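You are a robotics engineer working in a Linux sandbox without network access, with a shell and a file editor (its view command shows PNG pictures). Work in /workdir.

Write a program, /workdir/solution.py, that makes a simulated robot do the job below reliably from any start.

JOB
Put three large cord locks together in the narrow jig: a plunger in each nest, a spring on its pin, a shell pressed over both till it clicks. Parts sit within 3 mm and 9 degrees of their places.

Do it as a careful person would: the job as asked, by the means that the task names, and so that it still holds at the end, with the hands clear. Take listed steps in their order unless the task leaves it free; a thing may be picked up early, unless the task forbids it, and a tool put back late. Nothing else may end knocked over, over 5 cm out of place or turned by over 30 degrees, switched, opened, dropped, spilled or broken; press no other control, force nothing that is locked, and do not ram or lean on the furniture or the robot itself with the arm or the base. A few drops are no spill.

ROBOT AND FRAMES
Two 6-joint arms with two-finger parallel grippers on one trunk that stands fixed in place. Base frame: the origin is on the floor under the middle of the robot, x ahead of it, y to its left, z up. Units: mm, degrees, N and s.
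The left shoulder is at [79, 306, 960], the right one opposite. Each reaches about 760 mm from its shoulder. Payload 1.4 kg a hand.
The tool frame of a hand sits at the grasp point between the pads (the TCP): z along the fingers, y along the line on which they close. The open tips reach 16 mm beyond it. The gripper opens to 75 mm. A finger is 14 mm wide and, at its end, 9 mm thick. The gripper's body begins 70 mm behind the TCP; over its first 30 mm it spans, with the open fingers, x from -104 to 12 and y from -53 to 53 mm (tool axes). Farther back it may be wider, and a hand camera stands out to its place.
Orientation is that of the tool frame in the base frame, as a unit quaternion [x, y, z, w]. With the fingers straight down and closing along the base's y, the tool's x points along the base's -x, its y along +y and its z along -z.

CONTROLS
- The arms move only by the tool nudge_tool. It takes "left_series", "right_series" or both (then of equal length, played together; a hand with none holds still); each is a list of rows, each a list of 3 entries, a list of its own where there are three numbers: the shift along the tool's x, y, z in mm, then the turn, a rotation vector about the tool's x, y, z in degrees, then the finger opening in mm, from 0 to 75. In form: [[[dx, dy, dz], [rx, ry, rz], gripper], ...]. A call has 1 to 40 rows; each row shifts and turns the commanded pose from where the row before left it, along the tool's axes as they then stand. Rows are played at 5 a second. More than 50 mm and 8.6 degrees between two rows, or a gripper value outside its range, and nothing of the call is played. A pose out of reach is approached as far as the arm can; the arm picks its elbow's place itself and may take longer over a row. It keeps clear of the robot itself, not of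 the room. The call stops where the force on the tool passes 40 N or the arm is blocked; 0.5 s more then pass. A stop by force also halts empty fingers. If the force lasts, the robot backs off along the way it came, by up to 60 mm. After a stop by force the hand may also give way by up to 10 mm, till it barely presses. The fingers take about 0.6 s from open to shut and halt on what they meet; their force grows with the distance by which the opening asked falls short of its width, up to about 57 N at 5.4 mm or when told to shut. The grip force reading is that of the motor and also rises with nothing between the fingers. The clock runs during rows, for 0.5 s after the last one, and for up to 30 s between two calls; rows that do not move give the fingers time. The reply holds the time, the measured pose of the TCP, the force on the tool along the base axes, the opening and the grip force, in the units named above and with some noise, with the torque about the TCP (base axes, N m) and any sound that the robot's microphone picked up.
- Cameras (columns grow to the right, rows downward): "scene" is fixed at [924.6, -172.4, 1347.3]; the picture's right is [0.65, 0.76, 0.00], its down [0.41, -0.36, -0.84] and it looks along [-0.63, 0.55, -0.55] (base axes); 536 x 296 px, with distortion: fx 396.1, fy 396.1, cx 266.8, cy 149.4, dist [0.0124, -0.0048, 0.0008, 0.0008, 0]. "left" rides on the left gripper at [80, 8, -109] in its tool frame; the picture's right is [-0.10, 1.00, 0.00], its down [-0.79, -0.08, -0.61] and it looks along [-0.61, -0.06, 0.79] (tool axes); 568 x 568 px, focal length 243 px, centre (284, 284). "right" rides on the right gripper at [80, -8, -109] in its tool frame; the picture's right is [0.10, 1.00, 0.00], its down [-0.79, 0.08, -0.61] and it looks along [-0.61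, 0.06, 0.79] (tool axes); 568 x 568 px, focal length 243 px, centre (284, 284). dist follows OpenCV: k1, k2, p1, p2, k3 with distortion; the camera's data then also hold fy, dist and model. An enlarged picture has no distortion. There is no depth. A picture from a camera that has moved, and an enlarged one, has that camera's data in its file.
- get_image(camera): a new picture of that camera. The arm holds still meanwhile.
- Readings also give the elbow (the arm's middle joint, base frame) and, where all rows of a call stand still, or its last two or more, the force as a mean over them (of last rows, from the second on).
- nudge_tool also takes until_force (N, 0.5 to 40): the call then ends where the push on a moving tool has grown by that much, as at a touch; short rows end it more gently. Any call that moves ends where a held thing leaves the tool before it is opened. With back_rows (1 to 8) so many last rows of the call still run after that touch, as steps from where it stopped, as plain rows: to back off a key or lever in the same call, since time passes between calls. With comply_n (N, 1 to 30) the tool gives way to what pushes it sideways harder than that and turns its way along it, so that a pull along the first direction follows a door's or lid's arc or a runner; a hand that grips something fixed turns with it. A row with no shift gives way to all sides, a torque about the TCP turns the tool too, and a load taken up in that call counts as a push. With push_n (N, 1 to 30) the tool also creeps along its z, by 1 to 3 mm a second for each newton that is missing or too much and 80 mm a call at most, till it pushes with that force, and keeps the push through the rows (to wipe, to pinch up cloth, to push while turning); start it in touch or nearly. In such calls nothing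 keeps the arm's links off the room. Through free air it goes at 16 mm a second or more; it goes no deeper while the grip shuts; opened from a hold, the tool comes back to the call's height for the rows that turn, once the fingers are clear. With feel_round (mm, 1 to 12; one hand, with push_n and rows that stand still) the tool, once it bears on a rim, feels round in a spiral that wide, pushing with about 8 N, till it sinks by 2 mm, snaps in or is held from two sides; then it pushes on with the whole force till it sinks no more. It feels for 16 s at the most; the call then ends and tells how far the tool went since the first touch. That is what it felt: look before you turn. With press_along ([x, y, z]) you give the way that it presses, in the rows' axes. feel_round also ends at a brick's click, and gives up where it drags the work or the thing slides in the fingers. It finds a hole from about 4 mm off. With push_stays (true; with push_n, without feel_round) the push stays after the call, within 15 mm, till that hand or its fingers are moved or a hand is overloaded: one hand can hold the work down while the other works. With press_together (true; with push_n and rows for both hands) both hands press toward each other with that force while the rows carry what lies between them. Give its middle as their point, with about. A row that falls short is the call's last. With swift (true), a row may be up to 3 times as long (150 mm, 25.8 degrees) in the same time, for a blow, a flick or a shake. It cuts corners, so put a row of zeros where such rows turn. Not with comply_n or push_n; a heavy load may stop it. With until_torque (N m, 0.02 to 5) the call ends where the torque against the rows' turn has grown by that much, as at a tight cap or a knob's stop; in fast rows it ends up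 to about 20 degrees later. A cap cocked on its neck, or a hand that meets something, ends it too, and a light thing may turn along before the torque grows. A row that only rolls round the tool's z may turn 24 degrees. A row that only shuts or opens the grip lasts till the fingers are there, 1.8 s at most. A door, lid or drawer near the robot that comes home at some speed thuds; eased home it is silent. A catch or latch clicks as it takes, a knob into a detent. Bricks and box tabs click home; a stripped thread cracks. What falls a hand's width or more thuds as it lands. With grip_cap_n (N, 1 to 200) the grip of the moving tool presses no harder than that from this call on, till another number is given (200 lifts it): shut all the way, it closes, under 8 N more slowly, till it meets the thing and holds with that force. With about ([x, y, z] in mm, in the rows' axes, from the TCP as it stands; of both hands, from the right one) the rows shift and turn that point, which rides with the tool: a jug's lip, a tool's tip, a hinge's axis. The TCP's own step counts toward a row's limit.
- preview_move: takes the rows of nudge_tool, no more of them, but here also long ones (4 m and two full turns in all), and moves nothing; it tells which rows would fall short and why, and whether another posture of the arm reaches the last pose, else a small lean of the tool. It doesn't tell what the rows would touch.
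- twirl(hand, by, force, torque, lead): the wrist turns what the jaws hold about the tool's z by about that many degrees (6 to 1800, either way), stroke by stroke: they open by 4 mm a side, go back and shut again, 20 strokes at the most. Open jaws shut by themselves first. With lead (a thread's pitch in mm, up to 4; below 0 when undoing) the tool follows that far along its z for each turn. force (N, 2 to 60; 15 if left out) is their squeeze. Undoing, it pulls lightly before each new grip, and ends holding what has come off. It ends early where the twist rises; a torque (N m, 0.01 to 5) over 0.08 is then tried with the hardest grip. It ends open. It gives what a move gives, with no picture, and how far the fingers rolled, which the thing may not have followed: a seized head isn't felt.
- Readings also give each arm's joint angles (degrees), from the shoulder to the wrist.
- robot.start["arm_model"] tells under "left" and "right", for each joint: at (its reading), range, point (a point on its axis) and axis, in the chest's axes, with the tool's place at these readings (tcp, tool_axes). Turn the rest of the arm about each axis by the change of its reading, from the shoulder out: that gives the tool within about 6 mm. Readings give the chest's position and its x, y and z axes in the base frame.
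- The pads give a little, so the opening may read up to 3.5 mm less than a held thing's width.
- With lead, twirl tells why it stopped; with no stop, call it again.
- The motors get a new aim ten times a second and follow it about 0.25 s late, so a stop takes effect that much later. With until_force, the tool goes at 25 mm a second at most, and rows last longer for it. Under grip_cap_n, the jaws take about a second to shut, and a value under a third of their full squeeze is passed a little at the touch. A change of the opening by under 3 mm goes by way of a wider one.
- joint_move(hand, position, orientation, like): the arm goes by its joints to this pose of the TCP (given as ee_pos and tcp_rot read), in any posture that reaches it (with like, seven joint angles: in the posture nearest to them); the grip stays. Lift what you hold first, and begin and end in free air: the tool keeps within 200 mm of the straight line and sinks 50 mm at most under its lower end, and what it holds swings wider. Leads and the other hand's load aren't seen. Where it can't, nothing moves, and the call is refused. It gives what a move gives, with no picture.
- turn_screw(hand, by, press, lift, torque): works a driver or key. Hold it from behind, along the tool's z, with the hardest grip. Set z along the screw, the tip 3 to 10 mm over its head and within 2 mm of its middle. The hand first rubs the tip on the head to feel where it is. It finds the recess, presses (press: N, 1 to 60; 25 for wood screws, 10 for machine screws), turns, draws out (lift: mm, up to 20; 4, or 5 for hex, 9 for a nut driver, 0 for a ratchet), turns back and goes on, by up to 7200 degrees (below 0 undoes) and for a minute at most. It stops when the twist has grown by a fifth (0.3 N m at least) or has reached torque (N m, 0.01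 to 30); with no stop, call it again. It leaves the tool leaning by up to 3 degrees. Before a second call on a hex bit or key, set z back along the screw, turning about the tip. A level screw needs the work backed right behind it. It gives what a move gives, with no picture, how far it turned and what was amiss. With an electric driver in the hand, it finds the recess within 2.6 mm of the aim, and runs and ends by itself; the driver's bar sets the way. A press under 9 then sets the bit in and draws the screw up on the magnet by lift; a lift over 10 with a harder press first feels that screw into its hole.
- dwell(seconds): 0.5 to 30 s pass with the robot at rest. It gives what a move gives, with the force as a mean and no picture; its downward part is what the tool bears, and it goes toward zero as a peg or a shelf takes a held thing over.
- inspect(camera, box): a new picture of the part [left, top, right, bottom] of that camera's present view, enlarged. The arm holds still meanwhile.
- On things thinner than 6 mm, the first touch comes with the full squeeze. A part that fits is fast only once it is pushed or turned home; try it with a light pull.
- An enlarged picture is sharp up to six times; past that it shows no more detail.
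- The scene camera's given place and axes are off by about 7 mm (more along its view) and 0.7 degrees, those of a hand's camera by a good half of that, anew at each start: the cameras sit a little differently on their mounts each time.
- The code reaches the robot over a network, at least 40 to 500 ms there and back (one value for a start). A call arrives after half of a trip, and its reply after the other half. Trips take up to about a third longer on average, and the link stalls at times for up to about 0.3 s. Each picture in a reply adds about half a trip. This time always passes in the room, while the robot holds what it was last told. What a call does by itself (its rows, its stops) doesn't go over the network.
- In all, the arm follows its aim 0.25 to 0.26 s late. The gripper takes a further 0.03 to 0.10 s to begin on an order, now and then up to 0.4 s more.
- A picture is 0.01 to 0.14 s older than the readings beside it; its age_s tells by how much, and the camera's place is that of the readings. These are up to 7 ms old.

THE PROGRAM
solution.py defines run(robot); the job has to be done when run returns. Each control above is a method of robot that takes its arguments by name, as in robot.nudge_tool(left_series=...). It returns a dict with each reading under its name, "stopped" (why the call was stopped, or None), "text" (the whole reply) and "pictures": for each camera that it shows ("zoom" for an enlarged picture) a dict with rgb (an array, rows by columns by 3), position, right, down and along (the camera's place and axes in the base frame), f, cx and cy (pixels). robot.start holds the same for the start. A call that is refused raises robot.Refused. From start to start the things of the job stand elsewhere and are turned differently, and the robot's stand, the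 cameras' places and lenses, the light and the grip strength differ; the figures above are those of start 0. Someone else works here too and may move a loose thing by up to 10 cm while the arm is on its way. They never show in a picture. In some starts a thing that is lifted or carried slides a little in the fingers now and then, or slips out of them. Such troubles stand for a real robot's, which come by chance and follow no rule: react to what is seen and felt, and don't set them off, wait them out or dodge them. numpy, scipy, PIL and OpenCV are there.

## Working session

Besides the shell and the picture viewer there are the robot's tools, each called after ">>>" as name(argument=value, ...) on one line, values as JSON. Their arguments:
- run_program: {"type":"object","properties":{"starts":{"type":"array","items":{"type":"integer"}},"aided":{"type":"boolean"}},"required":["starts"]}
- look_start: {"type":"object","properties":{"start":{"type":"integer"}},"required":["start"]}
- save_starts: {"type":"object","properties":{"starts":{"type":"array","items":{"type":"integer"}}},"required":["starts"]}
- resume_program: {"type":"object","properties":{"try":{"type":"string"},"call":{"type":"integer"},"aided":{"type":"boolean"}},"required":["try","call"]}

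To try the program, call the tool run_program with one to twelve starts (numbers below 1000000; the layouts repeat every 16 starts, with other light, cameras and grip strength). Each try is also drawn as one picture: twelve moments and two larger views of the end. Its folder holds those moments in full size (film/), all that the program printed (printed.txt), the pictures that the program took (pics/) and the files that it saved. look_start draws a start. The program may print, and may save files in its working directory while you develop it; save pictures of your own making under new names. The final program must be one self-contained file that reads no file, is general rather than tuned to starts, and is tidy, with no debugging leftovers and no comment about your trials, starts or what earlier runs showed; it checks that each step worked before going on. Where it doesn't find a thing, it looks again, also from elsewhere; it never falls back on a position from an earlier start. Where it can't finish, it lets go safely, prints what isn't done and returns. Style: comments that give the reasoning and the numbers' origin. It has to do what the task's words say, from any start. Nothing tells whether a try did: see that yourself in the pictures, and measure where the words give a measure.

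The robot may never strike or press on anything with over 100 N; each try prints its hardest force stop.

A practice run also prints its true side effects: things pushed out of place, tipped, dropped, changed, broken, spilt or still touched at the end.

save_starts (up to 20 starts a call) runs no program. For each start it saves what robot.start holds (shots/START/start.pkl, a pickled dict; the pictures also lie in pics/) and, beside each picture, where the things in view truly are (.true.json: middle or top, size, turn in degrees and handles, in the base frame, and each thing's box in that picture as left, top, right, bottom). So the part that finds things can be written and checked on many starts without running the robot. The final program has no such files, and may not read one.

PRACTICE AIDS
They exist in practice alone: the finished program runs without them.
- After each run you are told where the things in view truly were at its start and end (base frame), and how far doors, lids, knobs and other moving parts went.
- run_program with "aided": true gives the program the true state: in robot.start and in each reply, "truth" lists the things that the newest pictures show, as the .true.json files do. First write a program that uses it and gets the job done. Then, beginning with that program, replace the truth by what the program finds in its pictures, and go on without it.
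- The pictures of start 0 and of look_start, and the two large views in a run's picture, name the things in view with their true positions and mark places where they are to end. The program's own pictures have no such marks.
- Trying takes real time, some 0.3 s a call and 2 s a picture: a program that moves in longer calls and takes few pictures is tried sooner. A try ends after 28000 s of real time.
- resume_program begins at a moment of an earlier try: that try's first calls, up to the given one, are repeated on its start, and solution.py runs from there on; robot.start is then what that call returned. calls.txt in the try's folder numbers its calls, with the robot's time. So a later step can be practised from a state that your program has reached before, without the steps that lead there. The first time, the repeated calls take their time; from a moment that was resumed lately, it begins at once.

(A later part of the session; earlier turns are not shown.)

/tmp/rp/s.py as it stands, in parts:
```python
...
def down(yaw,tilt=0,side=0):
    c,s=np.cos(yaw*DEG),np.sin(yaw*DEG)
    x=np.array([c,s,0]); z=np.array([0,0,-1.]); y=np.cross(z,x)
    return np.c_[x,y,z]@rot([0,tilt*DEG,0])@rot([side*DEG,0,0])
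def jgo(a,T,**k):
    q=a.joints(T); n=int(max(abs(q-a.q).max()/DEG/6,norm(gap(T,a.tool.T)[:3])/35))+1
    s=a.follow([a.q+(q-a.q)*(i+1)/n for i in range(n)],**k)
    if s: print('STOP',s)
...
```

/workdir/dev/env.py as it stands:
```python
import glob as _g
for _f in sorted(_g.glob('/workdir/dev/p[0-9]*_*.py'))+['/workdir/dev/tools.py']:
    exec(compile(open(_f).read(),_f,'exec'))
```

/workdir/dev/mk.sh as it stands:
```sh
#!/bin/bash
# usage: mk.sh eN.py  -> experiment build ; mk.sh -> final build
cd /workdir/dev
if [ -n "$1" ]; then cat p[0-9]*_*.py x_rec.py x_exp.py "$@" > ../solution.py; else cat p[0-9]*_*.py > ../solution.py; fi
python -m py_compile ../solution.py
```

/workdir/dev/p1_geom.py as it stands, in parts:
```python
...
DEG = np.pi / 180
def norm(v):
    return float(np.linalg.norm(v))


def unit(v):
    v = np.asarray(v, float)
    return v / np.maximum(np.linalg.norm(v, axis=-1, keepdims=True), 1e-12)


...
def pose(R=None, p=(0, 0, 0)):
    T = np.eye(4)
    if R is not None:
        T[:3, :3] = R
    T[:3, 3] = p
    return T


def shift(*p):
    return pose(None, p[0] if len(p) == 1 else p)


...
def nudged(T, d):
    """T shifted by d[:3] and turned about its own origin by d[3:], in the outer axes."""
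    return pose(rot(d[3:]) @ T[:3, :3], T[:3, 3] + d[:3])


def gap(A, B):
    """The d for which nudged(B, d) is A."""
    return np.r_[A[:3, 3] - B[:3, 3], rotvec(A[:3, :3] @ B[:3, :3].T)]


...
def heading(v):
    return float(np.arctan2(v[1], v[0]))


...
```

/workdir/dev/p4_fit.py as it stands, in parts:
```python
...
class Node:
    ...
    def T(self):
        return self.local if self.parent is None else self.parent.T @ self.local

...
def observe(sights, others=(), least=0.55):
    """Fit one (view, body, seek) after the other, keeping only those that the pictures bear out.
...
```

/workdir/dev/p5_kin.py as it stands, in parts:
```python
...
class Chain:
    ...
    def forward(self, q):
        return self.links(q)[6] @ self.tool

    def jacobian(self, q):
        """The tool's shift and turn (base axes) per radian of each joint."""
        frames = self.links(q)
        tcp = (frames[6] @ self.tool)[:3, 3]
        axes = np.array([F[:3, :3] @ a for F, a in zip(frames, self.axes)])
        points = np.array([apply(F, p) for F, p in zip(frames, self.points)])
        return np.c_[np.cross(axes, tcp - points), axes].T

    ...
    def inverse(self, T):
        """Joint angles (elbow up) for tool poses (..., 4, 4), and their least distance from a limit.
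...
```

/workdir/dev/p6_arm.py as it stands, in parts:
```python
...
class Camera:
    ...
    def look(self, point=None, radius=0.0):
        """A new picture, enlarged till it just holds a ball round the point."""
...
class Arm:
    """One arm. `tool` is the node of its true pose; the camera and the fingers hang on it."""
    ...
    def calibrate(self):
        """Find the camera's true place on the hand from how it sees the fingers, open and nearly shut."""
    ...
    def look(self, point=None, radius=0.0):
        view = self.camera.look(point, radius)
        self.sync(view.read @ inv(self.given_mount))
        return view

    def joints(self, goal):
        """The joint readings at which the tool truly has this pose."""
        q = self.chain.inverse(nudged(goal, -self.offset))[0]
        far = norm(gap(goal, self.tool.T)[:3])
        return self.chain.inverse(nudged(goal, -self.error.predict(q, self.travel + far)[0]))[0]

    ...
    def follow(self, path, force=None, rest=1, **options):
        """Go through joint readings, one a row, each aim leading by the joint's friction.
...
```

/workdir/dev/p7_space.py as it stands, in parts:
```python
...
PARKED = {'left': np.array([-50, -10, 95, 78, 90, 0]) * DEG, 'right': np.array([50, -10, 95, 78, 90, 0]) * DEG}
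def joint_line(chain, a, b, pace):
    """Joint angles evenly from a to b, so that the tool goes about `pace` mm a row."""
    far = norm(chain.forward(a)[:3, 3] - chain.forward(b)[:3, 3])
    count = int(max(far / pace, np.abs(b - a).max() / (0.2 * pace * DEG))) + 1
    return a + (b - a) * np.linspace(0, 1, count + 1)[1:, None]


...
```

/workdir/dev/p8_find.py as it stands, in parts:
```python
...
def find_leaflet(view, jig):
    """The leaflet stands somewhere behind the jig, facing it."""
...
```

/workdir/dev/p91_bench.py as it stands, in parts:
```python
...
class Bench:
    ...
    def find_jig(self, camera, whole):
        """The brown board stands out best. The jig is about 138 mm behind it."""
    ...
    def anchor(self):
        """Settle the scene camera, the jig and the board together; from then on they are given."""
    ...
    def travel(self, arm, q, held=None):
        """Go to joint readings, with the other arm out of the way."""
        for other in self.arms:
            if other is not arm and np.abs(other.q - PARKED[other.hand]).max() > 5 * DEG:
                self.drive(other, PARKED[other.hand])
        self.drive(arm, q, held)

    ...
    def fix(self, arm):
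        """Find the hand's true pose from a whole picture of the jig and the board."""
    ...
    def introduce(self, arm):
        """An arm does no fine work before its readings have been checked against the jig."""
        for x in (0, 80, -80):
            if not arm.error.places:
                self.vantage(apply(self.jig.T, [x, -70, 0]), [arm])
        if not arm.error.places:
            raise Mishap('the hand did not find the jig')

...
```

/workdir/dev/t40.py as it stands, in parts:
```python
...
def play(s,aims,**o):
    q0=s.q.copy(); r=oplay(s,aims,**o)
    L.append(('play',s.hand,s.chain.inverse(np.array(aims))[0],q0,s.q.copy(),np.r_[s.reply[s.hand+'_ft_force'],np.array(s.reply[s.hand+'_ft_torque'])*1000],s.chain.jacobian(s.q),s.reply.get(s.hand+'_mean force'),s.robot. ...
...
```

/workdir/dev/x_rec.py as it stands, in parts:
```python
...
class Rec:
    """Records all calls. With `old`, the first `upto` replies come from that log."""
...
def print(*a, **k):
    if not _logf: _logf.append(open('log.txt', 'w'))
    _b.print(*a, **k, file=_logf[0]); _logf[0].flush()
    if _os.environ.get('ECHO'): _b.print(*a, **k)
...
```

```bash
cd /workdir/dev; cat > t41.py <<'E'
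import pickle,sys,numpy as np
np.set_printoptions(precision=2,suppress=True,linewidth=220,formatter={'float':lambda x:f'{x:5.2f}'})
D=np.pi/180
L=pickle.load(open(f'mv_{sys.argv[1]}.pkl','rb'))
last=None
for e in L:
    if e[0]=='play': last=e
    else:
        _,h,q,off,cov,J,n=e; _,_,aims,q0,q1,W,Jp,mean,n0=last
        tau=Jp.T@W/1000
        if n<int(sys.argv[2]) or n>int(sys.argv[3]): continue
        print(n,'mv',(q1-q0)/D,'aim-q',(aims[-1]-q1)/D,'tau',tau[:4],'off',np.linalg.solve(J,off)/D)
E
python t41.py 015_start1 0 200; python t41.py 015_start0 44 200
```

```text
34 mv [-0.38  1.65  0.82 -3.22 -0.15 -0.36] aim-q [-0.14  0.48 -0.01 -0.65 -0.20 -0.57] tau [ 0.40 -1.27 -0.63 -0.07] off [-0.28  0.47 -0.68  2.33  1.16  0.48]
37 mv [ 0.16  2.16  0.36 -2.12 -0.05  0.05] aim-q [-0.11  0.32 -0.00 -0.51 -0.48 -0.64] tau [-0.28 -0.86  0.10  0.37] off [-0.44  0.49 -0.72  2.36  1.20  0.44]
41 mv [-0.18 -2.85 -1.23  3.88  0.14 -0.15] aim-q [-0.06 -0.40  0.03  0.51  0.52 -0.36] tau [-0.24  1.52  0.73  0.08] off [-0.24  0.77 -0.83  2.39  1.16  0.49]
45 mv [-39.16 -8.62 12.90 -0.03 -29.14 -48.19] aim-q [-0.03 -0.03  0.19 -0.61 -0.46 -0.66] tau [ 0.30 -1.33 -0.85 -0.19] off [-0.98  0.23 -0.62  2.35  0.08  0.25]
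48 mv [ 0.51  0.59  2.11 -3.05  0.03 -0.13] aim-q [-0.07  0.09  0.18 -0.74 -0.63 -0.59] tau [-0.38 -1.24 -0.82 -0.19] off [-1.34  0.13 -0.56  2.46  0.05  0.21]
51 mv [-0.26 -0.73  0.74 -0.59  0.05  0.01] aim-q [ 0.03 -0.58  0.41 -0.89 -0.35 -0.60] tau [-0.26 -0.12 -1.82 -1.29] off [-1.07  0.23 -0.52  2.49  0.03  0.24]
54 mv [ 0.20 -0.45  1.17 -1.09 -0.26 -0.08] aim-q [ 0.08 -0.32 -0.08 -0.47 -0.57 -0.48] tau [-0.13  0.20 -1.38 -1.02] off [-1.31  0.30 -0.51  2.46  0.04  0.17]
57 mv [-0.23  1.16  0.70 -1.84 -0.08 -0.04] aim-q [-0.09  0.41 -0.47 -0.07 -0.46 -0.76] tau [ 0.12 -0.49  0.19  0.34] off [-1.12  0.09 -0.52  2.53 -0.04  0.22]
61 mv [ 0.05 -3.57 -1.04  4.83  0.06 -0.01] aim-q [-0.17 -0.20 -0.33  0.67 -0.43 -0.60] tau [ 0.07  1.43  0.85  0.18] off [-1.20  0.33 -0.72  2.74 -0.04  0.18]
68 mv [ 0.07  1.07  2.79 -6.02  0.33  5.55] aim-q [ 0.14  0.13  0.49 -0.85  0.43  0.78] tau [ 0.10 -0.76 -0.43 -0.02] off [-1.13  0.12 -0.60  2.27  0.99  0.04]
71 mv [ 0.09 -0.73  1.54 -1.74  0.45  4.10] aim-q [ 0.14 -0.17 -0.04 -0.31  0.51  0.56] tau [-0.43  0.04 -1.45 -1.19] off [-1.19  0.24 -0.45  2.14  0.87  0.04]
74 mv [ 0.18  1.49  0.29 -1.54  0.09  1.30] aim-q [ 0.14  0.23  0.42 -0.81  0.58  0.56] tau [-0.05 -1.04 -0.59 -0.04] off [-1.23  0.15 -0.54  2.19  0.79 -0.02]
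77 mv [-0.25 -0.08  0.86 -0.91 -0.02  0.65] aim-q [ 0.13  0.28 -0.12 -0.20  0.55  0.65] tau [ 0.00 -0.91 -0.62 -0.09] off [-1.04  0.11 -0.47  2.16  0.76  0.02]
81 mv [ 0.03 -2.27 -1.03  3.36 -0.11 -0.14] aim-q [-0.03 -0.68  0.17  0.42 -0.11 -0.09] tau [ 0.00  0.93  0.32 -0.16] off [-1.20  0.25 -0.44  2.11  0.72  0.00]
85 mv [-14.60 19.50 -43.02 30.90 -0.03 -24.62] aim-q [ 0.13 -0.06  1.01 -1.28 -0.36 -0.39] tau [-0.23 -1.40 -0.82 -0.08] off [-1.34  1.49 -2.83  3.33  0.40  0.13]
88 mv [-0.06  0.60  2.61 -2.48 -1.14 -0.75] aim-q [-0.04  0.09  0.28 -0.94 -0.54 -0.51] tau [ 0.40  1.07  2.58  2.28] off [-1.26  1.45 -2.75  3.32  0.41  0.19]
91 mv [-0.84  0.44 -0.77  0.76 -2.12 -1.33] aim-q [ 0.03  0.28 -0.03  0.34 -0.52 -0.48] tau [ 0.78  1.44  2.88  2.39] off [-1.05  1.57 -2.96  3.26  0.43  0.19]
94 mv [-0.76  0.87 -1.18  1.15 -1.54 -0.95] aim-q [ 0.07 -0.20  0.73 -0.27 -0.53 -0.30] tau [ 0.60  1.50  3.02  2.54] off [-1.00  1.57 -2.95  3.27  0.49  0.18]
97 mv [ 0.24 -0.54  1.19 -0.86  0.38  0.24] aim-q [ 0.20 -0.74  0.61 -0.95  0.82  0.57] tau [-0.27  0.14 -1.14 -1.36] off [-1.08  1.33 -2.04  2.57  0.60  0.26]
100 mv [ 0.27 -0.78  0.92 -0.64  1.24  0.07] aim-q [ 0.19 -0.32 -0.03 -0.34  0.71  0.51] tau [-0.72 -0.69 -2.39 -2.26] off [-1.12  1.21 -1.78  2.36  0.59  0.30]
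103 mv [-0.24  0.23 -0.66  0.90 -0.02  0.04] aim-q [ 0.02  0.19  0.25  0.10 -0.56  0.39] tau [ 0.23  0.03  1.01  1.12] off [-0.92  0.95 -1.65  2.15  0.62  0.33]
45 mv [-19.91 -15.85 26.11 -25.53 11.31 44.80] aim-q [-0.17  0.40 -0.41 -0.17  0.12  0.25] tau [ 0.11 -0.90 -0.57 -0.04] off [-0.99 -3.16  4.29 -2.27  0.20  0.34]
48 mv [ 0.20  1.97  0.10 -1.66  0.26 -0.26] aim-q [-0.18  0.27  0.11 -0.62  0.04 -0.78] tau [ 0.03 -0.31  0.16  0.29] off [-1.12 -3.05  4.30 -2.30  0.19  0.42]
51 mv [ 0.10 -0.01 -0.53 -0.06  0.37 -0.17] aim-q [-0.03 -0.44  0.41 -0.40  0.16 -0.31] tau [-0.14  0.75  0.31 -0.03] off [-1.14 -3.02  4.35 -2.33  0.18  0.42]
54 mv [-0.35 -0.93  2.15 -2.52 -0.89 -0.35] aim-q [-0.20 -0.40  0.21 -0.76 -0.67 -0.30] tau [ 0.34 -0.03 -1.30 -0.89] off [-1.03 -2.93  4.27 -2.21  0.20  0.45]
57 mv [ 0.38  0.87 -0.97  1.59  0.35 -0.09] aim-q [ 0.19  0.14 -0.19  0.64  0.70 -0.15] tau [-0.06  0.28  1.84  1.25] off [-1.27 -2.99  4.21 -2.21  0.18  0.41]
60 mv [ 0.19  1.90 -0.18 -1.28  0.59  0.16] aim-q [-0.05  0.04  0.15 -0.63  0.57  0.37] tau [-0.15  0.35  1.82  1.20] off [-1.22 -3.02  4.38 -2.33  0.15  0.41]
64 mv [ 0.05 -4.23 -1.98  5.91  0.03  0.20] aim-q [-0.34 -0.30  0.06  0.30 -0.25  0.15] tau [ 0.20  0.65  0.19 -0.16] off [-1.32 -3.09  4.18 -1.91  0.18  0.32]
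71 mv [-0.87  1.71  0.56 -2.16 -0.08  1.93] aim-q [-0.09 -0.26  1.29 -1.52 -0.35  0.51] tau [ 0.14 -0.90 -0.49 -0.02] off [ 1.24 -2.93  4.83 -3.41  2.03  2.24]
74 mv [ 0.23 -0.33  0.89 -0.70  0.01  0.03] aim-q [ 0.02 -0.65  0.60 -1.02 -0.32  0.35] tau [ 0.03 -0.45 -2.18 -1.73] off [ 1.04 -2.78  4.76 -3.37  2.05  2.14]
77 mv [ 0.04  0.87  1.19 -2.45 -0.12 -0.66] aim-q [ 0.03  0.23  0.11 -0.48 -0.30 -0.52] tau [ 0.30 -0.86 -0.36  0.08] off [ 1.01 -2.68  4.40 -3.13  2.05  2.13]
80 mv [-0.04  0.01  0.50 -0.39 -0.03 -0.01] aim-q [ 0.15  0.14 -0.14 -0.14 -0.29 -0.47] tau [-0.37 -0.68 -0.61 -0.23] off [ 0.99 -2.59  4.23 -2.95  2.03  2.12]
83 mv [ 0.11 -0.42  0.70 -0.99  0.08  0.03] aim-q [ 0.04 -0.58  0.35 -0.59 -0.41 -0.51] tau [-0.44 -0.39 -2.10 -1.63] off [ 1.00 -2.44  4.14 -2.83  2.04  2.11]
87 mv [-0.23 -2.24 -0.30  2.56  0.03 -0.35] aim-q [-0.06 -0.41 -0.48  0.96 -0.45 -0.19] tau [ 0.20  1.33  0.54 -0.12] off [ 1.23 -2.49  4.15 -2.78  2.04  2.23]
91 mv [-40.20 -16.63 17.37 12.59 -12.36 -65.49] aim-q [ 0.01 -0.25 -0.28  0.40 -0.66 -0.41] tau [-0.23 -0.50 -2.00 -1.49] off [-1.12 -3.02  4.48 -2.69  0.53  0.30]
94 mv [ 0.70  2.05  0.47 -2.72  0.32  0.36] aim-q [ 0.04  0.13  0.05 -0.25  0.19  0.27] tau [ 0.15 -1.00 -0.61  0.02] off [-1.10 -3.16  4.58 -2.80  0.46  0.33]
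97 mv [-0.46 -0.33  0.06  0.47 -0.76 -0.54] aim-q [-0.18 -0.31 -0.01  0.51 -0.52 -0.36] tau [ 0.30 -0.18 -1.59 -1.30] off [-0.91 -3.08  4.65 -2.89  0.45  0.39]
100 mv [-0.25  0.46 -0.16  0.11 -0.45  0.01] aim-q [-0.20  0.02  0.06  0.41 -0.72 -0.43] tau [ 0.15  0.10  0.82  0.64] off [-0.93 -3.10  4.64 -2.93  0.46  0.33]
103 mv [-0.67 -0.54  0.31 -0.56 -1.13 -0.70] aim-q [-0.09 -0.30 -0.02 -0.16 -0.54 -0.38] tau [ 0.24 -0.07 -1.55 -1.25] off [-0.95 -3.02  4.65 -2.91  0.47  0.37]
106 mv [-0.41 -0.13  0.18 -0.34 -0.76 -0.40] aim-q [-0.26 -0.36  0.28 -0.37 -0.90 -0.44] tau [-0.11 -0.34 -2.13 -1.59] off [-0.93 -3.00  4.66 -2.90  0.47  0.38]
109 mv [-1.25 -0.21  0.29 -0.28 -2.45 -0.59] aim-q [-0.08 -0.67  0.62 -0.64 -0.53 -0.65] tau [-0.20 -0.23 -1.95 -1.51] off [-0.99 -2.95  4.64 -2.88  0.50  0.35]
```

```bash
cd /workdir/dev; cat e5.py; echo; cat e6.py | head -60; ls ../runs; cat tools.py | grep -n "^def "
```

```text
def run(robot,old=None,upto=None):
    R=Rec(robot,old,upto); L=Arm(R,'left'); L.opening=14.
    jig=Node(shift(462,466,740),JIG); board=Node(shift(462,328,740),BOARD); L.camera.blockers=[L.body]
    jgo(L,pose(down(180,-30),[510,455,820])); v=L.look([510,440,750],90); print(register(v,L.tool,[jig,board],7))
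    qa=L.chain.inverse(L.aim)[0]
    def series(j,steps,pic=False,rows=1):
        out=[];q0=L.q.copy();a0=qa[j];tr=[]
        for s in steps:
            aims=[]
            for k in range(rows): qa[j]+=s*DEG/rows; aims.append(L.chain.forward(qa))
            L.play(aims); out.append([(qa[j]-a0)/DEG,*((L.q-q0)/DEG)])
            if pic:
                v=L.look([530,466,760],40); fit([(v,jig)],seek=5); tr.append(L.tool.T[:3,3]@[-.34,.94,0])
        out=np.array(out); print('joint',j,'rows',rows,'lag0',((a0-q0[j])/DEG).round(2)); print(' aim ',out[:,0]); print(' read',out[:,1+j]); print(' others',np.delete(out[:,1:],j,1).std(0))
        if pic: print(' true',np.array(tr)-tr[0])
    series(0,[.08]*9+[-.08]*12,True)
    for j in(1,2,3):
        series(j,[-.12]*11+[.12]*13)
        series(j,[-.5]*4+[.5]*4)
        series(j,[-.5]*4+[.5]*4,rows=4)
    series(4,[-.15]*10+[.15]*12)

def run(robot,old=None):
    R=Rec(robot,old); L,H=Arm(R,'left'),Arm(R,'right')
    jig=Node(shift(462,466,740),JIG); board=Node(shift(462,328,740),BOARD)
    for a in(L,H): calibrate(a,R); a.camera.blockers=[L.body,H.body]
    def fix(a,deg,P=[462,400,750],r=150):
        v=a.look(P,r); s=register(v,a.tool,[jig,board],deg); print(R.n,a.hand,'fix',round(s,2),showgap(a.tool.T,a.tool.prior)); return v
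    jgo(L,pose(down(180,-10),[440,380,890])); fix(L,7)
    sp=Node(shift(453,229,748.4),SPRING); P=sp.T[:3,3]
    jgo(H,pose(down(-140,-35),[360,100,870])); fix(H,7,[460,330,750])
    G=pose(down(160,-25),[0,0,5.4])@shift(0,0,-13)
    L.opening=17.; over(L,shift(0,0,30)@sp.T@G)
    fix(L,1,[460,290,750],110)
    for h in(12,0,None):
        v=L.look(P,25); w=H.look(P,25); save(f'sp{R.n}',[v,w],[sp,board])
        if h is not None: L.go(shift(0,0,h)@sp.T@G,6)
    L.grip(3.5,4); print(R.n,'width',L.width,L.reply['left_grip_force'])
    held=Node(inv(L.tool.T)@sp.T,SPRING,parent=L.tool)
    v=L.look(P,20); w=H.look(P,25); save(f'sp{R.n}',[v,w],[held])
    up(L); v=L.look(held.T[:3,3],20); w=H.look(held.T[:3,3],25); save(f'sp{R.n}',[v,w],[held])
    for g in (2,0):
        L.grip(g,4); print(R.n,'width',L.width,L.reply['left_grip_force']); v=L.look(held.T[:3,3],20); save(f'sp{R.n}',[v],[held])
    goal=jig.T@shift(68.5,0,50)
    T=pose(down(190,-25)); T[:3,3]=goal[:3,3]-T[:3,:3]@held.local[:3,3]
    Rh=down(-112,-46); cam=np.array([462,466,770])+380*np.array([np.cos(-112*DEG)*.94,np.sin(-112*DEG)*.94,.34])
    view=pose(Rh,cam-Rh@H.given_mount[:3,3])
    over(L,T); jgo(H,view); fix(H,2)
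    v=L.look(goal[:3,3]-8*Z,28); w=H.look(goal[:3,3]-8*Z,28); p=fit([(x,jig) for x in(v,w)],seek=5); save(f'sp{R.n}',[v,w],[jig,held])
    # drop it on the table from low, to see how it stands or lies
    T=shift(453,229,748.4+1)@G; up(L); jgo(H,pose(down(-140,-35),[360,100,870])); over(L,T); L.grip(15); up(L,790)
    v=L.look(P,25); w=H.look(P,25); save(f'sp{R.n}',[v,w],[sp])
    R.inspect(camera='scene',box=[220,195,309,244])
    # the shell: grasp it and show its mouth to the helper
    sh=Node(pose(rot(Z*105*DEG),[412,207,754]),SHELL,spread([2,2,.3],[8,2,3]))
    up(L); jgo(H,pose(down(-160,-35),[300,30,870]))
    G=pose(down(0,-25),[0,0,4])@shift(0,0,-11)
    L.opening=24.; over(L,shift(0,0,30)@sh.T@G)
    for h in(10,0,None):
        v=L.look(sh.T[:3,3],32); w=H.look(sh.T[:3,3],32); p=fit([(v,sh),(w,sh)],seek=5); print(R.n,'shell',[round(x.support(),2) for x in p],showgap(sh.T,sh.prior)); save(f'sh{R.n}',[v,w],[sh]); sh.loosen(.05,.1)
        U=pose(rot(Z*heading(sh.T[:3,0])),sh.T[:3,3])
        if h is not None: L.go(shift(0,0,h)@U@G,6)
    held=Node(inv(L.tool.T)@U,SHELL,spread(1.5,3),parent=L.tool)
    L.grip(9.5,3); print('width',L.width,L.reply['left_grip_force'])
    L.grip(0,3); print('width',L.width,L.reply['left_grip_force'])
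    up(L,860); v=L.look(held.T[:3,3],30); w=H.look(held.T[:3,3],32); p=fit([(v,held),(w,held)],seek=4); print('held',[round(x.support(),2) for x in p],showgap(held.local,held.prior)); save(f'sh{R.n}',[v,w],[held])
    jgo(L,pose(down(40,0)@rot([0,0,0]),[400,220,1000]) if 0 else shift(0,0,120)@L.tool.T)
    for t in(-30,-60):
        T=L.tool.T.copy(); T[:3,:3]=down(105,-25+t)
        if L.chain.inverse(T)[1]>0:
            jgo(L,T); w=H.look(held.T[:3,3],32); v=L.look(held.T[:3,3],30); save(f'sh{R.n}',[v,w],[held])
002_start0
003_start16
004_start0
005_start6
006_start0
007_start0
008_start0
008_start32
009_start0
010_start0
011_start1
011_start7
012_start0
012_start10
012_start11
012_start12
012_start13
012_start2
012_start3
012_start4
012_start5
012_start6
012_start8
012_start9
013_start14
013_start15
014_start0
015_start0
015_start1
3:def loadpic(run,n,cam=None):
7:def draw(view,bodies,up=1,gamma=0.7,step=5,crop=None):
17:def sheet(ims,cols=3,out='/workdir/pics/m.png',size=None):
27:def calib(pairs,P,free,blurs=(4,3,2,1.5,1,1),others=(),sig=2.0,verbose=True):
68:def body(make,P,T,**k):
70:def showgap(A,B):
72:def loadlog(run):
74:def pic_of(l): return list(l[4]['pictures'].values())[0]
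75:def loadrec(run):
81:def plot(series,title='',w=520,h=380,lines=False):
95:def jig_true(k): x,y,a=JT[k%16]; return pose(rot(Z*a*DEG),[x,y,740])
96:def shot(k): return pickle.load(open(f'/workdir/shots/{k}/start.pkl','rb'))
97:def truth(k):
102:def wire(im,view,T,shape,up=1,col=(255,0,255)):
```

```bash
cd /workdir; ls runs/008_start0 runs/009_start0 | head -20; cat runs/008_start0/printed.txt | cut -c1-220 | head -48; python - <<'E'
import pickle
f=open('/workdir/runs/015_start1/rec.pkl','rb'); s=pickle.load(f)
n=0
while True:
    try: nm,k,r=pickle.load(f)
    except EOFError: break
    n+=1
    if n in(89,92): print(k, r['text'])
E
```

```text
runs/008_start0:
calls.txt
film
film.png
pics
printed.txt
rec.pkl
solution.py

runs/009_start0:
calls.txt
film
film.png
pics
printed.txt
rec.pkl
solution.py
0.9527577280687014
joint 0 rows 1 lag0 0.02
 aim  [ 0.08  0.16  0.24  0.32  0.4   0.48  0.56  0.64  0.72  0.64  0.56  0.48  0.4   0.32  0.24  0.16  0.08  0.   -0.08 -0.16 -0.24]
 read [ 0.05  0.05  0.13  0.25  0.42  0.36  0.37  0.48  0.48  0.5   0.51  0.36  0.27  0.24  0.22  0.19  0.26  0.16  0.16 -0.01 -0.02]
 others [0.07 0.09 0.09 0.1  0.06]
 true [ 0.   -0.08 -0.09 -0.22 -0.84 -1.33 -1.46 -1.86 -1.97 -2.12 -2.19 -2.24 -2.37 -2.43 -2.48 -2.55 -2.63 -2.6  -2.52 -1.15 -1.05]
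joint 1 rows 1 lag0 0.21
 aim  [-0.12 -0.24 -0.36 -0.48 -0.6  -0.72 -0.84 -0.96 -1.08 -1.2  -1.32 -1.2  -1.08 -0.96 -0.84 -0.72 -0.6  -0.48 -0.36 -0.24 -0.12  0.    0.12  0.24]
 read [ 0.03 -0.    0.01 -0.02 -0.03 -0.3  -0.34 -0.31 -0.29 -0.69 -0.81 -0.8  -0.83 -0.8  -0.66 -0.58 -0.57 -0.49 -0.45 -0.48 -0.18 -0.12 -0.09 -0.02]
 others [0.06 0.21 0.22 0.05 0.04]
joint 1 rows 1 lag0 0.47
 aim  [-0.5 -1.  -1.5 -2.  -1.5 -1.  -0.5  0. ]
 read [ 0.04 -0.13 -0.72 -1.16 -1.04 -0.64 -0.24  0.  ]
 others [0.04 0.2  0.09 0.04 0.04]
joint 1 rows 4 lag0 0.47
 aim  [-0.5 -1.  -1.5 -2.  -1.5 -1.  -0.5  0. ]
 read [ 0.03 -0.19 -0.64 -1.24 -1.19 -0.95 -0.65  0.11]
 others [0.06 0.18 0.12 0.05 0.06]
joint 2 rows 1 lag0 -0.31
 aim  [-0.12 -0.24 -0.36 -0.48 -0.6  -0.72 -0.84 -0.96 -1.08 -1.2  -1.32 -1.2  -1.08 -0.96 -0.84 -0.72 -0.6  -0.48 -0.36 -0.24 -0.12  0.    0.12  0.24]
 read [-0.16 -0.3  -0.88 -1.03 -1.13 -1.25 -1.09 -1.08 -1.3  -1.48 -1.62 -1.69 -1.69 -1.09 -1.23 -0.8  -0.59 -0.66 -0.54 -0.37 -0.23 -0.06 -0.06  0.22]
 others [0.06 0.06 0.11 0.05 0.06]
joint 2 rows 1 lag0 -0.29
 aim  [-0.5 -1.  -1.5 -2.  -1.5 -1.  -0.5  0. ]
 read [-0.46 -1.07 -1.33 -1.98 -1.94 -1.17 -0.79 -0.17]
 others [0.07 0.04 0.11 0.06 0.03]
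joint 2 rows 4 lag0 -0.12
 aim  [-0.5 -1.  -1.5 -2.  -1.5 -1.  -0.5  0. ]
 read [-0.58 -1.29 -1.37 -1.91 -1.24 -0.89 -0.41 -0.28]
 others [0.05 0.05 0.12 0.04 0.04]
joint 3 rows 1 lag0 0.05
 aim  [-0.12 -0.24 -0.36 -0.48 -0.6  -0.72 -0.84 -0.96 -1.08 -1.2  -1.32 -1.2  -1.08 -0.96 -0.84 -0.72 -0.6  -0.48 -0.36 -0.24 -0.12  0.    0.12  0.24]
 read [-0.01 -0.04  0.06  0.04  0.02 -0.05 -0.39 -0.33 -0.33 -0.61 -0.63 -0.64 -0.59 -0.75 -0.75 -0.79 -0.78 -0.84 -0.86 -0.6  -0.68 -0.53 -0.56 -0.28]
 others [0.06 0.05 0.21 0.06 0.04]
joint 3 rows 1 lag0 0.57
 aim  [-0.5 -1.  -1.5 -2.  -1.5 -1.  -0.5  0. ]
 read [ 0.25  0.13 -0.31 -0.67 -0.92 -0.65 -0.52 -0.1 ]
 others [0.07 0.04 0.1  0.08 0.05]
joint 3 rows 4 lag0 0.67
 aim  [-0.5 -1.  -1.5 -2.  -1.5 -1.  -0.5  0. ]
 read [-0.06  0.03 -0.66 -0.67 -0.93 -0.79 -0.52  0.03]
 others [0.08 0.04 0.16 0.05 0.03]
joint 4 rows 1 lag0 -0.2
 aim  [-0.15 -0.3  -0.45 -0.6  -0.75 -0.9  -1.05 -1.2  -1.35 -1.5  -1.35 -1.2  -1.05 -0.9  -0.75 -0.6  -0.45 -0.3  -0.15  0.    0.15  0.3 ]
 read [ 0.01 -0.12 -0.12 -0.09 -0.64 -0.6  -0.61 -0.81 -0.8  -1.17 -1.33 -1.33 -1.32 -1.33 -1.13 -1.15 -1.15 -1.23 -0.59 -0.58 -0.61 -0.47]
 others [0.06 0.04 0.12 0.12 0.05]
{'left_series': [[[-0.734829276894807, -2.647050551696225, -0.1263045517049477], [0.8956038023970283, -2.3180294710830887, -0.07828277503445799], 2.0], [[0.0, 0.0, 0.0], [0.0, 0.0, 0.0], 2.0]]} time: 129.2
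left_ee_pos: [539.0, 190.7, 807.4]
left_tcp_rot: [0.789, 0.586, -0.139, 0.124]
left_ft_force: [-9.9, 0.5, 0.1]
left_ft_torque: [0.09, -0.03, 0.06]
left_width: 4.1
left_grip_force: 24.8
left_joint angles: [10.5, 56.9, 0.0, 58.8, 64.8, 68.5, -96.4]
left_elbow: [298.6, 257.7, 1103.0]
right_ee_pos: [213.4, -116.5, 1059.6]
right_tcp_rot: [-0.419, 0.896, 0.065, 0.135]
right_ft_force: [-0.1, -0.3, 0.4]
right_ft_torque: [0.01, -0.03, -0.05]
right_width: 14.3
right_grip_force: 0.1
right_joint angles: [50.0, -10.5, 0.0, 95.1, 78.2, 89.8, -0.1]
right_elbow: [41.3, -321.2, 1219.3]
left joints allow a turn about the tool's z of: [20.0, -60.0]
chest position: [0.2, 0.0, 960.0]
chest axes: [[1.0, 0.0, 0.0], [0.0, 1.0, 0.0], [0.0, 0.0, 1.0]]
{'left_series': [[[0.8160956085783901, -0.10613012359254981, 0.3284887200270532], [-0.00444807247719721, -1.7719365246785397, -0.05234983208900534], 2.0], [[0.0, 0.0, 0.0], [0.0, 0.0, 0.0], 2.0]]} time: 132.4
left_ee_pos: [539.3, 191.7, 806.0]
left_tcp_rot: [0.787, 0.584, -0.153, 0.131]
left_ft_force: [-10.5, 1.0, 0.2]
left_ft_torque: [0.08, -0.04, 0.06]
left_width: 4.1
left_grip_force: 24.2
left_joint angles: [9.8, 57.9, 0.0, 57.4, 66.0, 66.7, -97.3]
left_elbow: [298.6, 256.5, 1099.8]
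right_ee_pos: [213.4, -116.5, 1059.6]
right_tcp_rot: [-0.419, 0.896, 0.065, 0.135]
right_ft_force: [0.0, -0.1, 0.2]
right_ft_torque: [0.03, -0.09, -0.03]
right_width: 14.3
right_grip_force: 0.1
right_joint angles: [50.0, -10.5, 0.0, 95.1, 78.2, 89.8, -0.1]
right_elbow: [41.3, -321.2, 1219.3]
left joints allow a turn about the tool's z of: [20.0, -50.0]
chest position: [0.2, 0.0, 960.0]
chest axes: [[1.0, 0.0, 0.0], [0.0, 1.0, 0.0], [0.0, 0.0, 1.0]]
```

```bash
cd /workdir/dev; cat > e9.py <<'E'
def run(robot,old=None):
    R=Rec(robot,old); L=Arm(R,'left'); L.opening=14.; rng=np.random.default_rng(0); log=[]
    def mv(tag,aims,**k):
        L.play(aims,**k); log.append((tag,np.array(aims),L.read.copy(),dict(L.reply)))
    def line(a,b,pace):
        d=gap(b,a); n=int(np.ceil(norm(d[:3])/pace-1e-6)); return [nudged(a,d*(i+1)/n) for i in range(n)]
    for pi,P in enumerate([pose(down(180,-25),[420,440,830]),pose(down(170,-45),[660,230,830])]):
        jgo(L,P); mv((pi,'zero'),[P])
        for k in range(5): mv((pi,'zero'),[P])
        for pace in (2,5,14):
            for k in range(7):
                U=shift(0,0,14)@P
                mv((pi,'appr',pace),line(L.aim,U,14)+[U]+line(U,P,pace)+[P])
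                D=shift(0,0,-6)@P
                mv((pi,'on',pace),line(P,D,min(pace,6))+[D])
        for k in range(14):
            Q=shift(*rng.uniform(-2,2,2),0)@P; U=shift(0,0,14)@Q
            mv((pi,'rand',5),line(L.aim,U,14)+[U]+line(U,Q,5)+[Q])
        Q=L.aim
        for k in range(16):
            Q=shift(0,0,-.7)@Q; mv((pi,'creep'),[Q])
    _pk.dump((log,L.chain),open('log.pkl','wb')) if 0 else _pk.dump(log,open('log.pkl','wb'))
E
./mk.sh e9.py
```

```text
(no output)
```

>>> run_program(starts=[0,1], aided=true)

```text
start 0: the program ran to its end; ended at 238 s after 158 calls; force stops 0; side effects: none; picture: runs/016_start0/film.png
truly, at the start (base frame, mm): large lock plunger middle [222.0, 362.0, 752.0], turned -124.0 degrees; large lock plunger middle [480.0, 336.0, 761.0], turned -63.0 degrees; large lock plunger middle [681.0, 369.0, 752.0], turned 119.0 degrees; large lock shell middle [612.0, 408.0, 754.0], turned -77.0 degrees; large lock shell middle [380.0, 417.0, 754.0], turned 70.0 degrees; large lock shell middle [412.0, 207.0, 754.0], turned 105.0 degrees; lock parts board middle [462.0, 328.0, 756.0], turned 0.0 degrees; leaflet middle [455.0, 608.0, 873.0], turned -2.0 degrees; buckle socket half middle [113.0, 328.0, 746.0], turned 2.0 degrees; buckle prong half middle [115.0, 234.0, 746.0], turned -8.0 degrees
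truly, at the end (base frame, mm): large lock plunger middle [222.0, 362.0, 752.0], turned -124.0 degrees; large lock plunger middle [480.0, 336.0, 761.0], turned -63.0 degrees; large lock plunger middle [681.0, 369.0, 752.0], turned 119.0 degrees; large lock spring middle [431.0, 408.0, 748.0], turned 160.0 degrees; large lock shell middle [612.0, 408.0, 754.0], turned -77.0 degrees; large lock shell middle [380.0, 417.0, 754.0], turned 70.0 degrees; large lock shell middle [412.0, 207.0, 754.0], turned 105.0 degrees; lock parts board middle [462.0, 328.0, 756.0], turned 0.0 degrees; buckle prong half middle [115.0, 234.0, 746.0], turned -8.0 degrees; first sideboard drawer middle [935.0, 522.0, 914.0], slid to 0.0 (shut 0.0, open 300.0); buckle socket half middle [113.0, 328.0, 746.0], turned 2.0 degrees; leaflet middle [455.0, 608.0, 873.0], turned -2.0 degrees
truly, parts that move: first sideboard drawer slides from 0 (shut) to 300 (open) mm: 0 at the start, 0 to 0 on the way, 0 at the end

start 1: the program ran to its end; ended at 233 s after 158 calls; force stops 0; side effects: none; picture: runs/016_start1/film.png
truly, at the start (base frame, mm): large lock plunger middle [492.0, -93.0, 752.0], turned -177.0 degrees; large lock plunger middle [439.0, -82.0, 752.0], turned -28.0 degrees; large lock plunger middle [609.0, 57.0, 752.0], turned 172.0 degrees; large lock spring middle [418.0, 117.0, 757.0], turned 120.0 degrees; large lock shell middle [391.0, -56.0, 754.0], turned 95.0 degrees; large lock shell middle [516.0, 138.0, 754.0], turned 145.0 degrees; large lock shell middle [489.0, 38.0, 763.0], turned 27.0 degrees; buckle prong half middle [176.0, 226.0, 746.0], turned -53.0 degrees; buckle socket half middle [241.0, 294.0, 746.0], turned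 -43.0 degrees; lock parts board middle [488.0, 47.0, 756.0], turned -45.0 degrees; buckle socket half middle [176.0, 359.0, 746.0], turned -37.0 degrees
truly, at the end (base frame, mm): large lock plunger middle [492.0, -93.0, 752.0], turned -177.0 degrees; large lock plunger middle [439.0, -82.0, 752.0], turned -28.0 degrees; large lock plunger middle [609.0, 57.0, 752.0], turned 172.0 degrees; large lock shell middle [391.0, -56.0, 754.0], turned 95.0 degrees; large lock shell middle [516.0, 138.0, 754.0], turned 145.0 degrees; large lock shell middle [489.0, 38.0, 763.0], turned 27.0 degrees; leaflet middle [743.0, 285.0, 873.0], turned -60.0 degrees; lock parts board middle [488.0, 47.0, 756.0], turned -45.0 degrees; buckle socket half middle [241.0, 294.0, 746.0], turned -43.0 degrees; buckle prong half middle [176.0, 226.0, 746.0], turned -53.0 degrees
```

```bash
cd /workdir/dev; cat > t42.py <<'E'
exec(open('env.py').read())
import pickle,itertools
np.set_printoptions(precision=1,suppress=True,linewidth=230,formatter={'float':lambda x:f'{x:4.1f}'})
for st in (0,1):
    log=pickle.load(open(f'/workdir/runs/016_start{st}/log.pkl','rb'))
    tags=list(dict.fromkeys(l[0] for l in log))
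    for tag in tags:
        E=[]
        for i,l in enumerate(log):
            if l[0]==tag:
                e=gap(l[2],l[1][-1])
                if tag[1]=='on': e=e-gap(log[i-1][2],log[i-1][1][-1])
                E.append(e)
        E=np.array(E); E[:,3:]/=DEG
        print(st,tag,'mean',E.mean(0),'sd',E.std(0), ('x '+str(E[:,0])+' z '+str(E[:,2])) if tag[1] in('creep',) else '')
E
python t42.py
```

```text
0 (0, 'zero') mean [-2.1  0.1 -0.3 -0.0  0.5  0.1] sd [ 0.0  0.0  0.0  0.0  0.0  0.0] 
0 (0, 'appr', 2) mean [-0.7  0.1  2.5  0.1  0.3 -0.0] sd [ 0.8  0.3  0.8  0.0  0.1  0.1] 
0 (0, 'on', 2) mean [ 0.6  0.0  0.2  0.0 -0.0 -0.0] sd [ 0.6  0.3  0.2  0.0  0.1  0.1] 
0 (0, 'appr', 5) mean [-0.5  0.1  3.6  0.1  0.4  0.0] sd [ 0.4  0.3  0.5  0.0  0.0  0.1] 
0 (0, 'on', 5) mean [ 0.3 -0.0  0.4  0.0 -0.1 -0.1] sd [ 0.4  0.4  0.3  0.0  0.0  0.1] 
0 (0, 'appr', 14) mean [-1.8 -0.3  3.8 -0.0  0.4  0.0] sd [ 0.9  0.7  0.6  0.0  0.0  0.1] 
0 (0, 'on', 14) mean [ 0.6  0.3  0.4  0.1 -0.1  0.0] sd [ 0.6  0.5  0.5  0.0  0.0  0.1] 
0 (0, 'rand', 5) mean [-2.3 -0.3  5.3  0.0  0.3  0.0] sd [ 0.7  0.3  0.4  0.1  0.0  0.1] 
0 (0, 'creep') mean [-2.5 -0.8  6.0 -0.0  0.3  0.1] sd [ 0.5  0.3  0.3  0.0  0.1  0.0] x [-2.1 -2.0 -1.7 -2.6 -2.4 -3.1 -3.0 -2.9 -2.6 -2.6 -2.1 -2.0 -2.5 -2.3 -3.1 -3.4] z [ 6.5  6.6  6.2  5.9  5.7  5.7  5.5  6.1  6.2  6.1  5.8  6.0  6.0  6.6  5.7  6.0]
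0 (1, 'zero') mean [-2.8 -2.4  2.5 -0.1  0.3 -0.2] sd [ 0.1  0.1  0.2  0.0  0.1  0.0] 
0 (1, 'appr', 2) mean [-3.1 -1.2  7.7 -0.1  0.3 -0.2] sd [ 0.3  0.3  0.7  0.1  0.1  0.0] 
0 (1, 'on', 2) mean [-0.0  0.1 -0.5  0.0  0.1  0.0] sd [ 0.4  0.5  0.3  0.0  0.1  0.1] 
0 (1, 'appr', 5) mean [-3.4 -0.9  8.8  0.0  0.3 -0.1] sd [ 0.4  0.3  0.5  0.0  0.1  0.1] 
0 (1, 'on', 5) mean [-0.0  0.1 -0.1  0.0  0.0  0.0] sd [ 0.4  0.4  0.6  0.0  0.1  0.1] 
0 (1, 'appr', 14) mean [-3.7 -0.7  9.6  0.0  0.3 -0.2] sd [ 0.5  0.5  0.3  0.0  0.1  0.1] 
0 (1, 'on', 14) mean [ 0.4 -0.0  0.2 -0.0 -0.0 -0.0] sd [ 0.4  0.5  0.3  0.1  0.1  0.1] 
0 (1, 'rand', 5) mean [-3.2 -0.7 10.0  0.0  0.3 -0.1] sd [ 0.6  0.3  0.4  0.0  0.1  0.1] 
0 (1, 'creep') mean [-2.5 -0.4 10.1  0.0  0.3 -0.2] sd [ 0.2  0.2  0.4  0.0  0.1  0.0] x [-2.1 -2.8 -2.5 -2.2 -2.7 -2.6 -2.7 -2.7 -2.6 -2.5 -2.4 -2.3 -2.5 -2.4 -2.3 -2.5] z [10.5  9.8 10.2 10.3  9.8 10.4 10.4 10.2 10.4 10.8  9.1  9.8  9.4 10.2  9.8  9.7]
1 (0, 'zero') mean [ 0.1  1.8 -1.6 -0.0  0.0  0.2] sd [ 0.1  0.1  0.0  0.0  0.0  0.0] 
1 (0, 'appr', 2) mean [-0.1 -0.6  2.4 -0.1  0.3 -0.0] sd [ 0.7  0.5  0.8  0.0  0.1  0.1] 
1 (0, 'on', 2) mean [ 0.3  0.1 -0.1 -0.0  0.0 -0.0] sd [ 0.3  0.6  0.8  0.1  0.1  0.1] 
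1 (0, 'appr', 5) mean [-0.4 -1.2  4.0 -0.2  0.3 -0.0] sd [ 0.7  0.5  0.8  0.0  0.0  0.1] 
1 (0, 'on', 5) mean [-0.1  0.2  0.4  0.0 -0.0  0.0] sd [ 0.9  0.5  0.6  0.0  0.1  0.1] 
1 (0, 'appr', 14) mean [-1.4 -1.0  4.4 -0.2  0.4  0.0] sd [ 0.9  0.8  0.8  0.0  0.0  0.1] 
1 (0, 'on', 14) mean [ 0.1 -0.2  0.2 -0.0 -0.1 -0.0] sd [ 0.5  0.2  0.7  0.0  0.0  0.0] 
1 (0, 'rand', 5) mean [-2.1 -0.7  5.0 -0.2  0.3  0.1] sd [ 1.1  0.7  0.6  0.0  0.1  0.2] 
1 (0, 'creep') mean [-3.2 -0.9  5.4 -0.2  0.4  0.3] sd [ 0.4  0.5  0.5  0.0  0.1  0.1] x [-3.4 -3.2 -3.2 -3.4 -2.6 -3.0 -2.9 -3.0 -3.0 -3.4 -3.3 -3.3 -2.8 -3.2 -3.8 -4.3] z [ 5.8  4.9  5.6  5.5  5.3  5.4  5.7  5.7  4.1  4.8  5.3  6.0  5.7  5.9  5.5  5.7]
1 (1, 'zero') mean [-2.4 -0.2  5.2  0.1  0.1 -0.4] sd [ 0.2  0.3  0.1  0.0  0.0  0.1] 
1 (1, 'appr', 2) mean [-3.2 -0.7  7.4  0.0  0.3 -0.5] sd [ 0.6  0.5  1.5  0.0  0.1  0.1] 
1 (1, 'on', 2) mean [ 0.3  0.0  0.6  0.0 -0.0 -0.0] sd [ 0.7  0.4  0.9  0.0  0.1  0.0] 
1 (1, 'appr', 5) mean [-3.0 -0.9  8.6  0.1  0.4 -0.5] sd [ 0.3  0.6  0.7  0.0  0.1  0.1] 
1 (1, 'on', 5) mean [ 0.3  0.2  0.4  0.0 -0.1  0.0] sd [ 0.4  0.2  0.5  0.0  0.1  0.0] 
1 (1, 'appr', 14) mean [-3.7 -0.6 10.3  0.1  0.3 -0.4] sd [ 0.5  0.5  1.3  0.1  0.1  0.1] 
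1 (1, 'on', 14) mean [ 0.4  0.4 -0.0  0.0  0.0  0.0] sd [ 0.5  0.4  0.6  0.0  0.1  0.0] 
1 (1, 'rand', 5) mean [-2.6 -0.4 10.1  0.0  0.3 -0.4] sd [ 0.7  0.4  0.6  0.1  0.1  0.1] 
1 (1, 'creep') mean [-2.2 -0.3  9.6  0.1  0.4 -0.4] sd [ 0.5  0.5  0.8  0.0  0.1  0.1] x [-2.6 -2.7 -2.3 -1.9 -1.5 -2.0 -2.0 -2.8 -2.8 -2.7 -1.5 -1.6 -2.3 -1.5 -1.6 -2.5] z [10.6  9.2  9.4 10.1 10.7 10.4 11.1 10.0  9.6  9.7  9.0  9.6  9.0  8.4  8.9  8.0]
```

```bash
cd /workdir/dev; cat > e10.py <<'E'
def run(robot,old=None):
    R=Rec(robot,old); B=Bench(R); rng=np.random.default_rng(0); log=[]
    for a in B.arms:
        a.calibrate(); a.follow(joint_line(a.chain,a.q,PARKED[a.hand],35))
    whole=B.scene.look(); B.find_jig(B.scene,whole); B.anchor(); _,B.leaflet=find_leaflet(whole,B.jig.T)
    L=B.arms[0] if B.jig.T[1,3]>100 else B.arms[1]; ch=L.chain
    B.introduce(L)
    out=unit((B.jig.T[:3,3]-ch.points[0])*[1,1,0]); tilt=-25 if norm((B.jig.T[:3,3]-ch.points[0])[:2])<500 else -40
    P=pose(down(heading(out)/DEG+180,tilt),B.jig.T[:3,3]+Z*75)
    B.travel(L,L.joints(P)); B.fix(L); q0=L.q.copy()
    def mv(tag,qs,pic=True):
        before=L.q.copy(); L.aim=L.read; L.play([ch.forward(q) for q in qs]+[ch.forward(qs[-1])]); true=None
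        if pic:
            v=L.look(B.jig.T[:3,3]+Z*20,70); r=observe([(v,B.jig,3)],B.things); true=L.tool.T.copy() if r[0] else None
        log.append((tag,before,np.array(qs),L.q.copy(),L.read.copy(),true,ch.jacobian(L.q),ch.forward(qs[-1])))
    for k in range(44):
        d=rng.choice([-1,1],6)*rng.uniform(1.2,1.8,6)*DEG*[.6,1,1,1.3,1.3,1.3]
        d=np.where(np.abs(L.q+d-q0)>np.array([1.5,2.2,2.2,3,3,3])*DEG,-d,d)
        mv('rand',[L.q+d*(i+1)/3 for i in range(3)])
    down10=ch.inverse(shift(0,0,-10)@ch.forward(q0))[0]-q0; print(down10/DEG)
    sg=np.where(np.abs(down10)>.1*DEG,np.sign(down10),1)
    for size in(1.0,1.6):
        runin=sg*np.maximum(np.abs(down10),size*np.array([.6,1,.9,1.2,1.2,1.2])*DEG)
        for k in range(13):
            w=ch.inverse(shift(*rng.uniform(-1.5,1.5,3))@ch.forward(q0))[0]
            mv(f'appr{size}',[w-runin,w-runin]+[w-runin*(2-i)/3 for i in range(3)],pic=k%2==0 or k%4==1)
            if k%2==0:
                T=ch.forward(L.q); mv(f'on{size}',[ch.inverse(shift(0,0,-4*(i+1))@T)[0] for i in range(3)])
    _pk.dump(log,open('log.pkl','wb'))
E
./mk.sh e10.py
```

```text
(no output)
```

>>> run_program(starts=[16,3], aided=true)

```text
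start 16: the program ran to its end; ended at 248 s after 176 calls; force stops 0; side effects: none; picture: runs/017_start16/film.png
truly, at the start (base frame, mm): large lock plunger middle [222.0, 362.0, 752.0], turned -124.0 degrees; large lock plunger middle [480.0, 336.0, 761.0], turned -63.0 degrees; large lock plunger middle [681.0, 370.0, 752.0], turned 119.0 degrees; large lock spring middle [431.0, 408.0, 748.0], turned 160.0 degrees; large lock shell middle [612.0, 408.0, 754.0], turned -77.0 degrees; large lock shell middle [380.0, 417.0, 754.0], turned 70.0 degrees; large lock shell middle [411.0, 207.0, 754.0], turned 105.0 degrees; leaflet middle [454.0, 608.0, 873.0], turned -2.0 degrees; buckle socket half middle [113.0, 328.0, 746.0], turned 2.0 degrees; buckle prong half middle [114.0, 234.0, 746.0], turned -8.0 degrees; lock parts board middle [462.0, 328.0, 756.0], turned 0.0 degrees; leaflet middle [-25.0, 659.0, 873.0], turned 0.0 degrees
truly, at the end (base frame, mm): large lock plunger middle [222.0, 362.0, 752.0], turned -124.0 degrees; large lock plunger middle [480.0, 336.0, 761.0], turned -63.0 degrees; large lock plunger middle [681.0, 370.0, 752.0], turned 119.0 degrees; large lock spring middle [431.0, 408.0, 748.0], turned 160.0 degrees; large lock shell middle [612.0, 408.0, 754.0], turned -77.0 degrees; large lock shell middle [380.0, 417.0, 754.0], turned 70.0 degrees; large lock shell middle [411.0, 207.0, 754.0], turned 105.0 degrees; leaflet middle [454.0, 608.0, 873.0], turned -2.0 degrees; lock parts board middle [462.0, 328.0, 756.0], turned 0.0 degrees; buckle socket half middle [113.0, 328.0, 746.0], turned 2.0 degrees; buckle prong half middle [114.0, 234.0, 746.0], turned -8.0 degrees

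start 3: the program ran to its end; ended at 227 s after 176 calls; force stops 0; side effects: none; picture: runs/017_start3/film.png
truly, at the start (base frame, mm): large lock plunger middle [356.0, -90.0, 755.0], turned -134.0 degrees; large lock spring middle [338.0, 93.0, 748.0], turned -122.0 degrees; large lock plunger middle [586.0, -228.0, 752.0], turned 72.0 degrees; large lock plunger middle [604.0, -92.0, 752.0], turned -106.0 degrees; large lock shell middle [458.0, -203.0, 754.0], turned -88.0 degrees; large lock shell middle [317.0, -56.0, 754.0], turned -159.0 degrees; large lock shell middle [430.0, -27.0, 763.0], turned -18.0 degrees; buckle prong half middle [140.0, 120.0, 746.0], turned -53.0 degrees; buckle socket half middle [206.0, 187.0, 746.0], turned -43.0 degrees; lock parts board middle [453.0, -59.0, 756.0], turned -45.0 degrees; buckle socket half middle [141.0, 253.0, 746.0], turned -37.0 degrees; leaflet middle [647.0, 163.0, 873.0], turned -26.0 degrees
truly, at the end (base frame, mm): large lock plunger middle [356.0, -90.0, 755.0], turned -134.0 degrees; large lock plunger middle [586.0, -228.0, 752.0], turned 72.0 degrees; large lock plunger middle [604.0, -92.0, 752.0], turned -106.0 degrees; large lock shell middle [458.0, -203.0, 754.0], turned -88.0 degrees; large lock shell middle [317.0, -56.0, 754.0], turned -159.0 degrees; large lock shell middle [430.0, -27.0, 763.0], turned -18.0 degrees; lock parts board middle [453.0, -59.0, 756.0], turned -45.0 degrees; leaflet middle [647.0, 163.0, 873.0], turned -26.0 degrees; leaflet middle [342.0, 519.0, 873.0], turned -45.0 degrees; buckle socket half middle [206.0, 187.0, 746.0], turned -43.0 degrees; buckle socket half middle [141.0, 253.0, 746.0], turned -37.0 degrees;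 buckle prong half middle [140.0, 120.0, 746.0], turned -53.0 degrees
```

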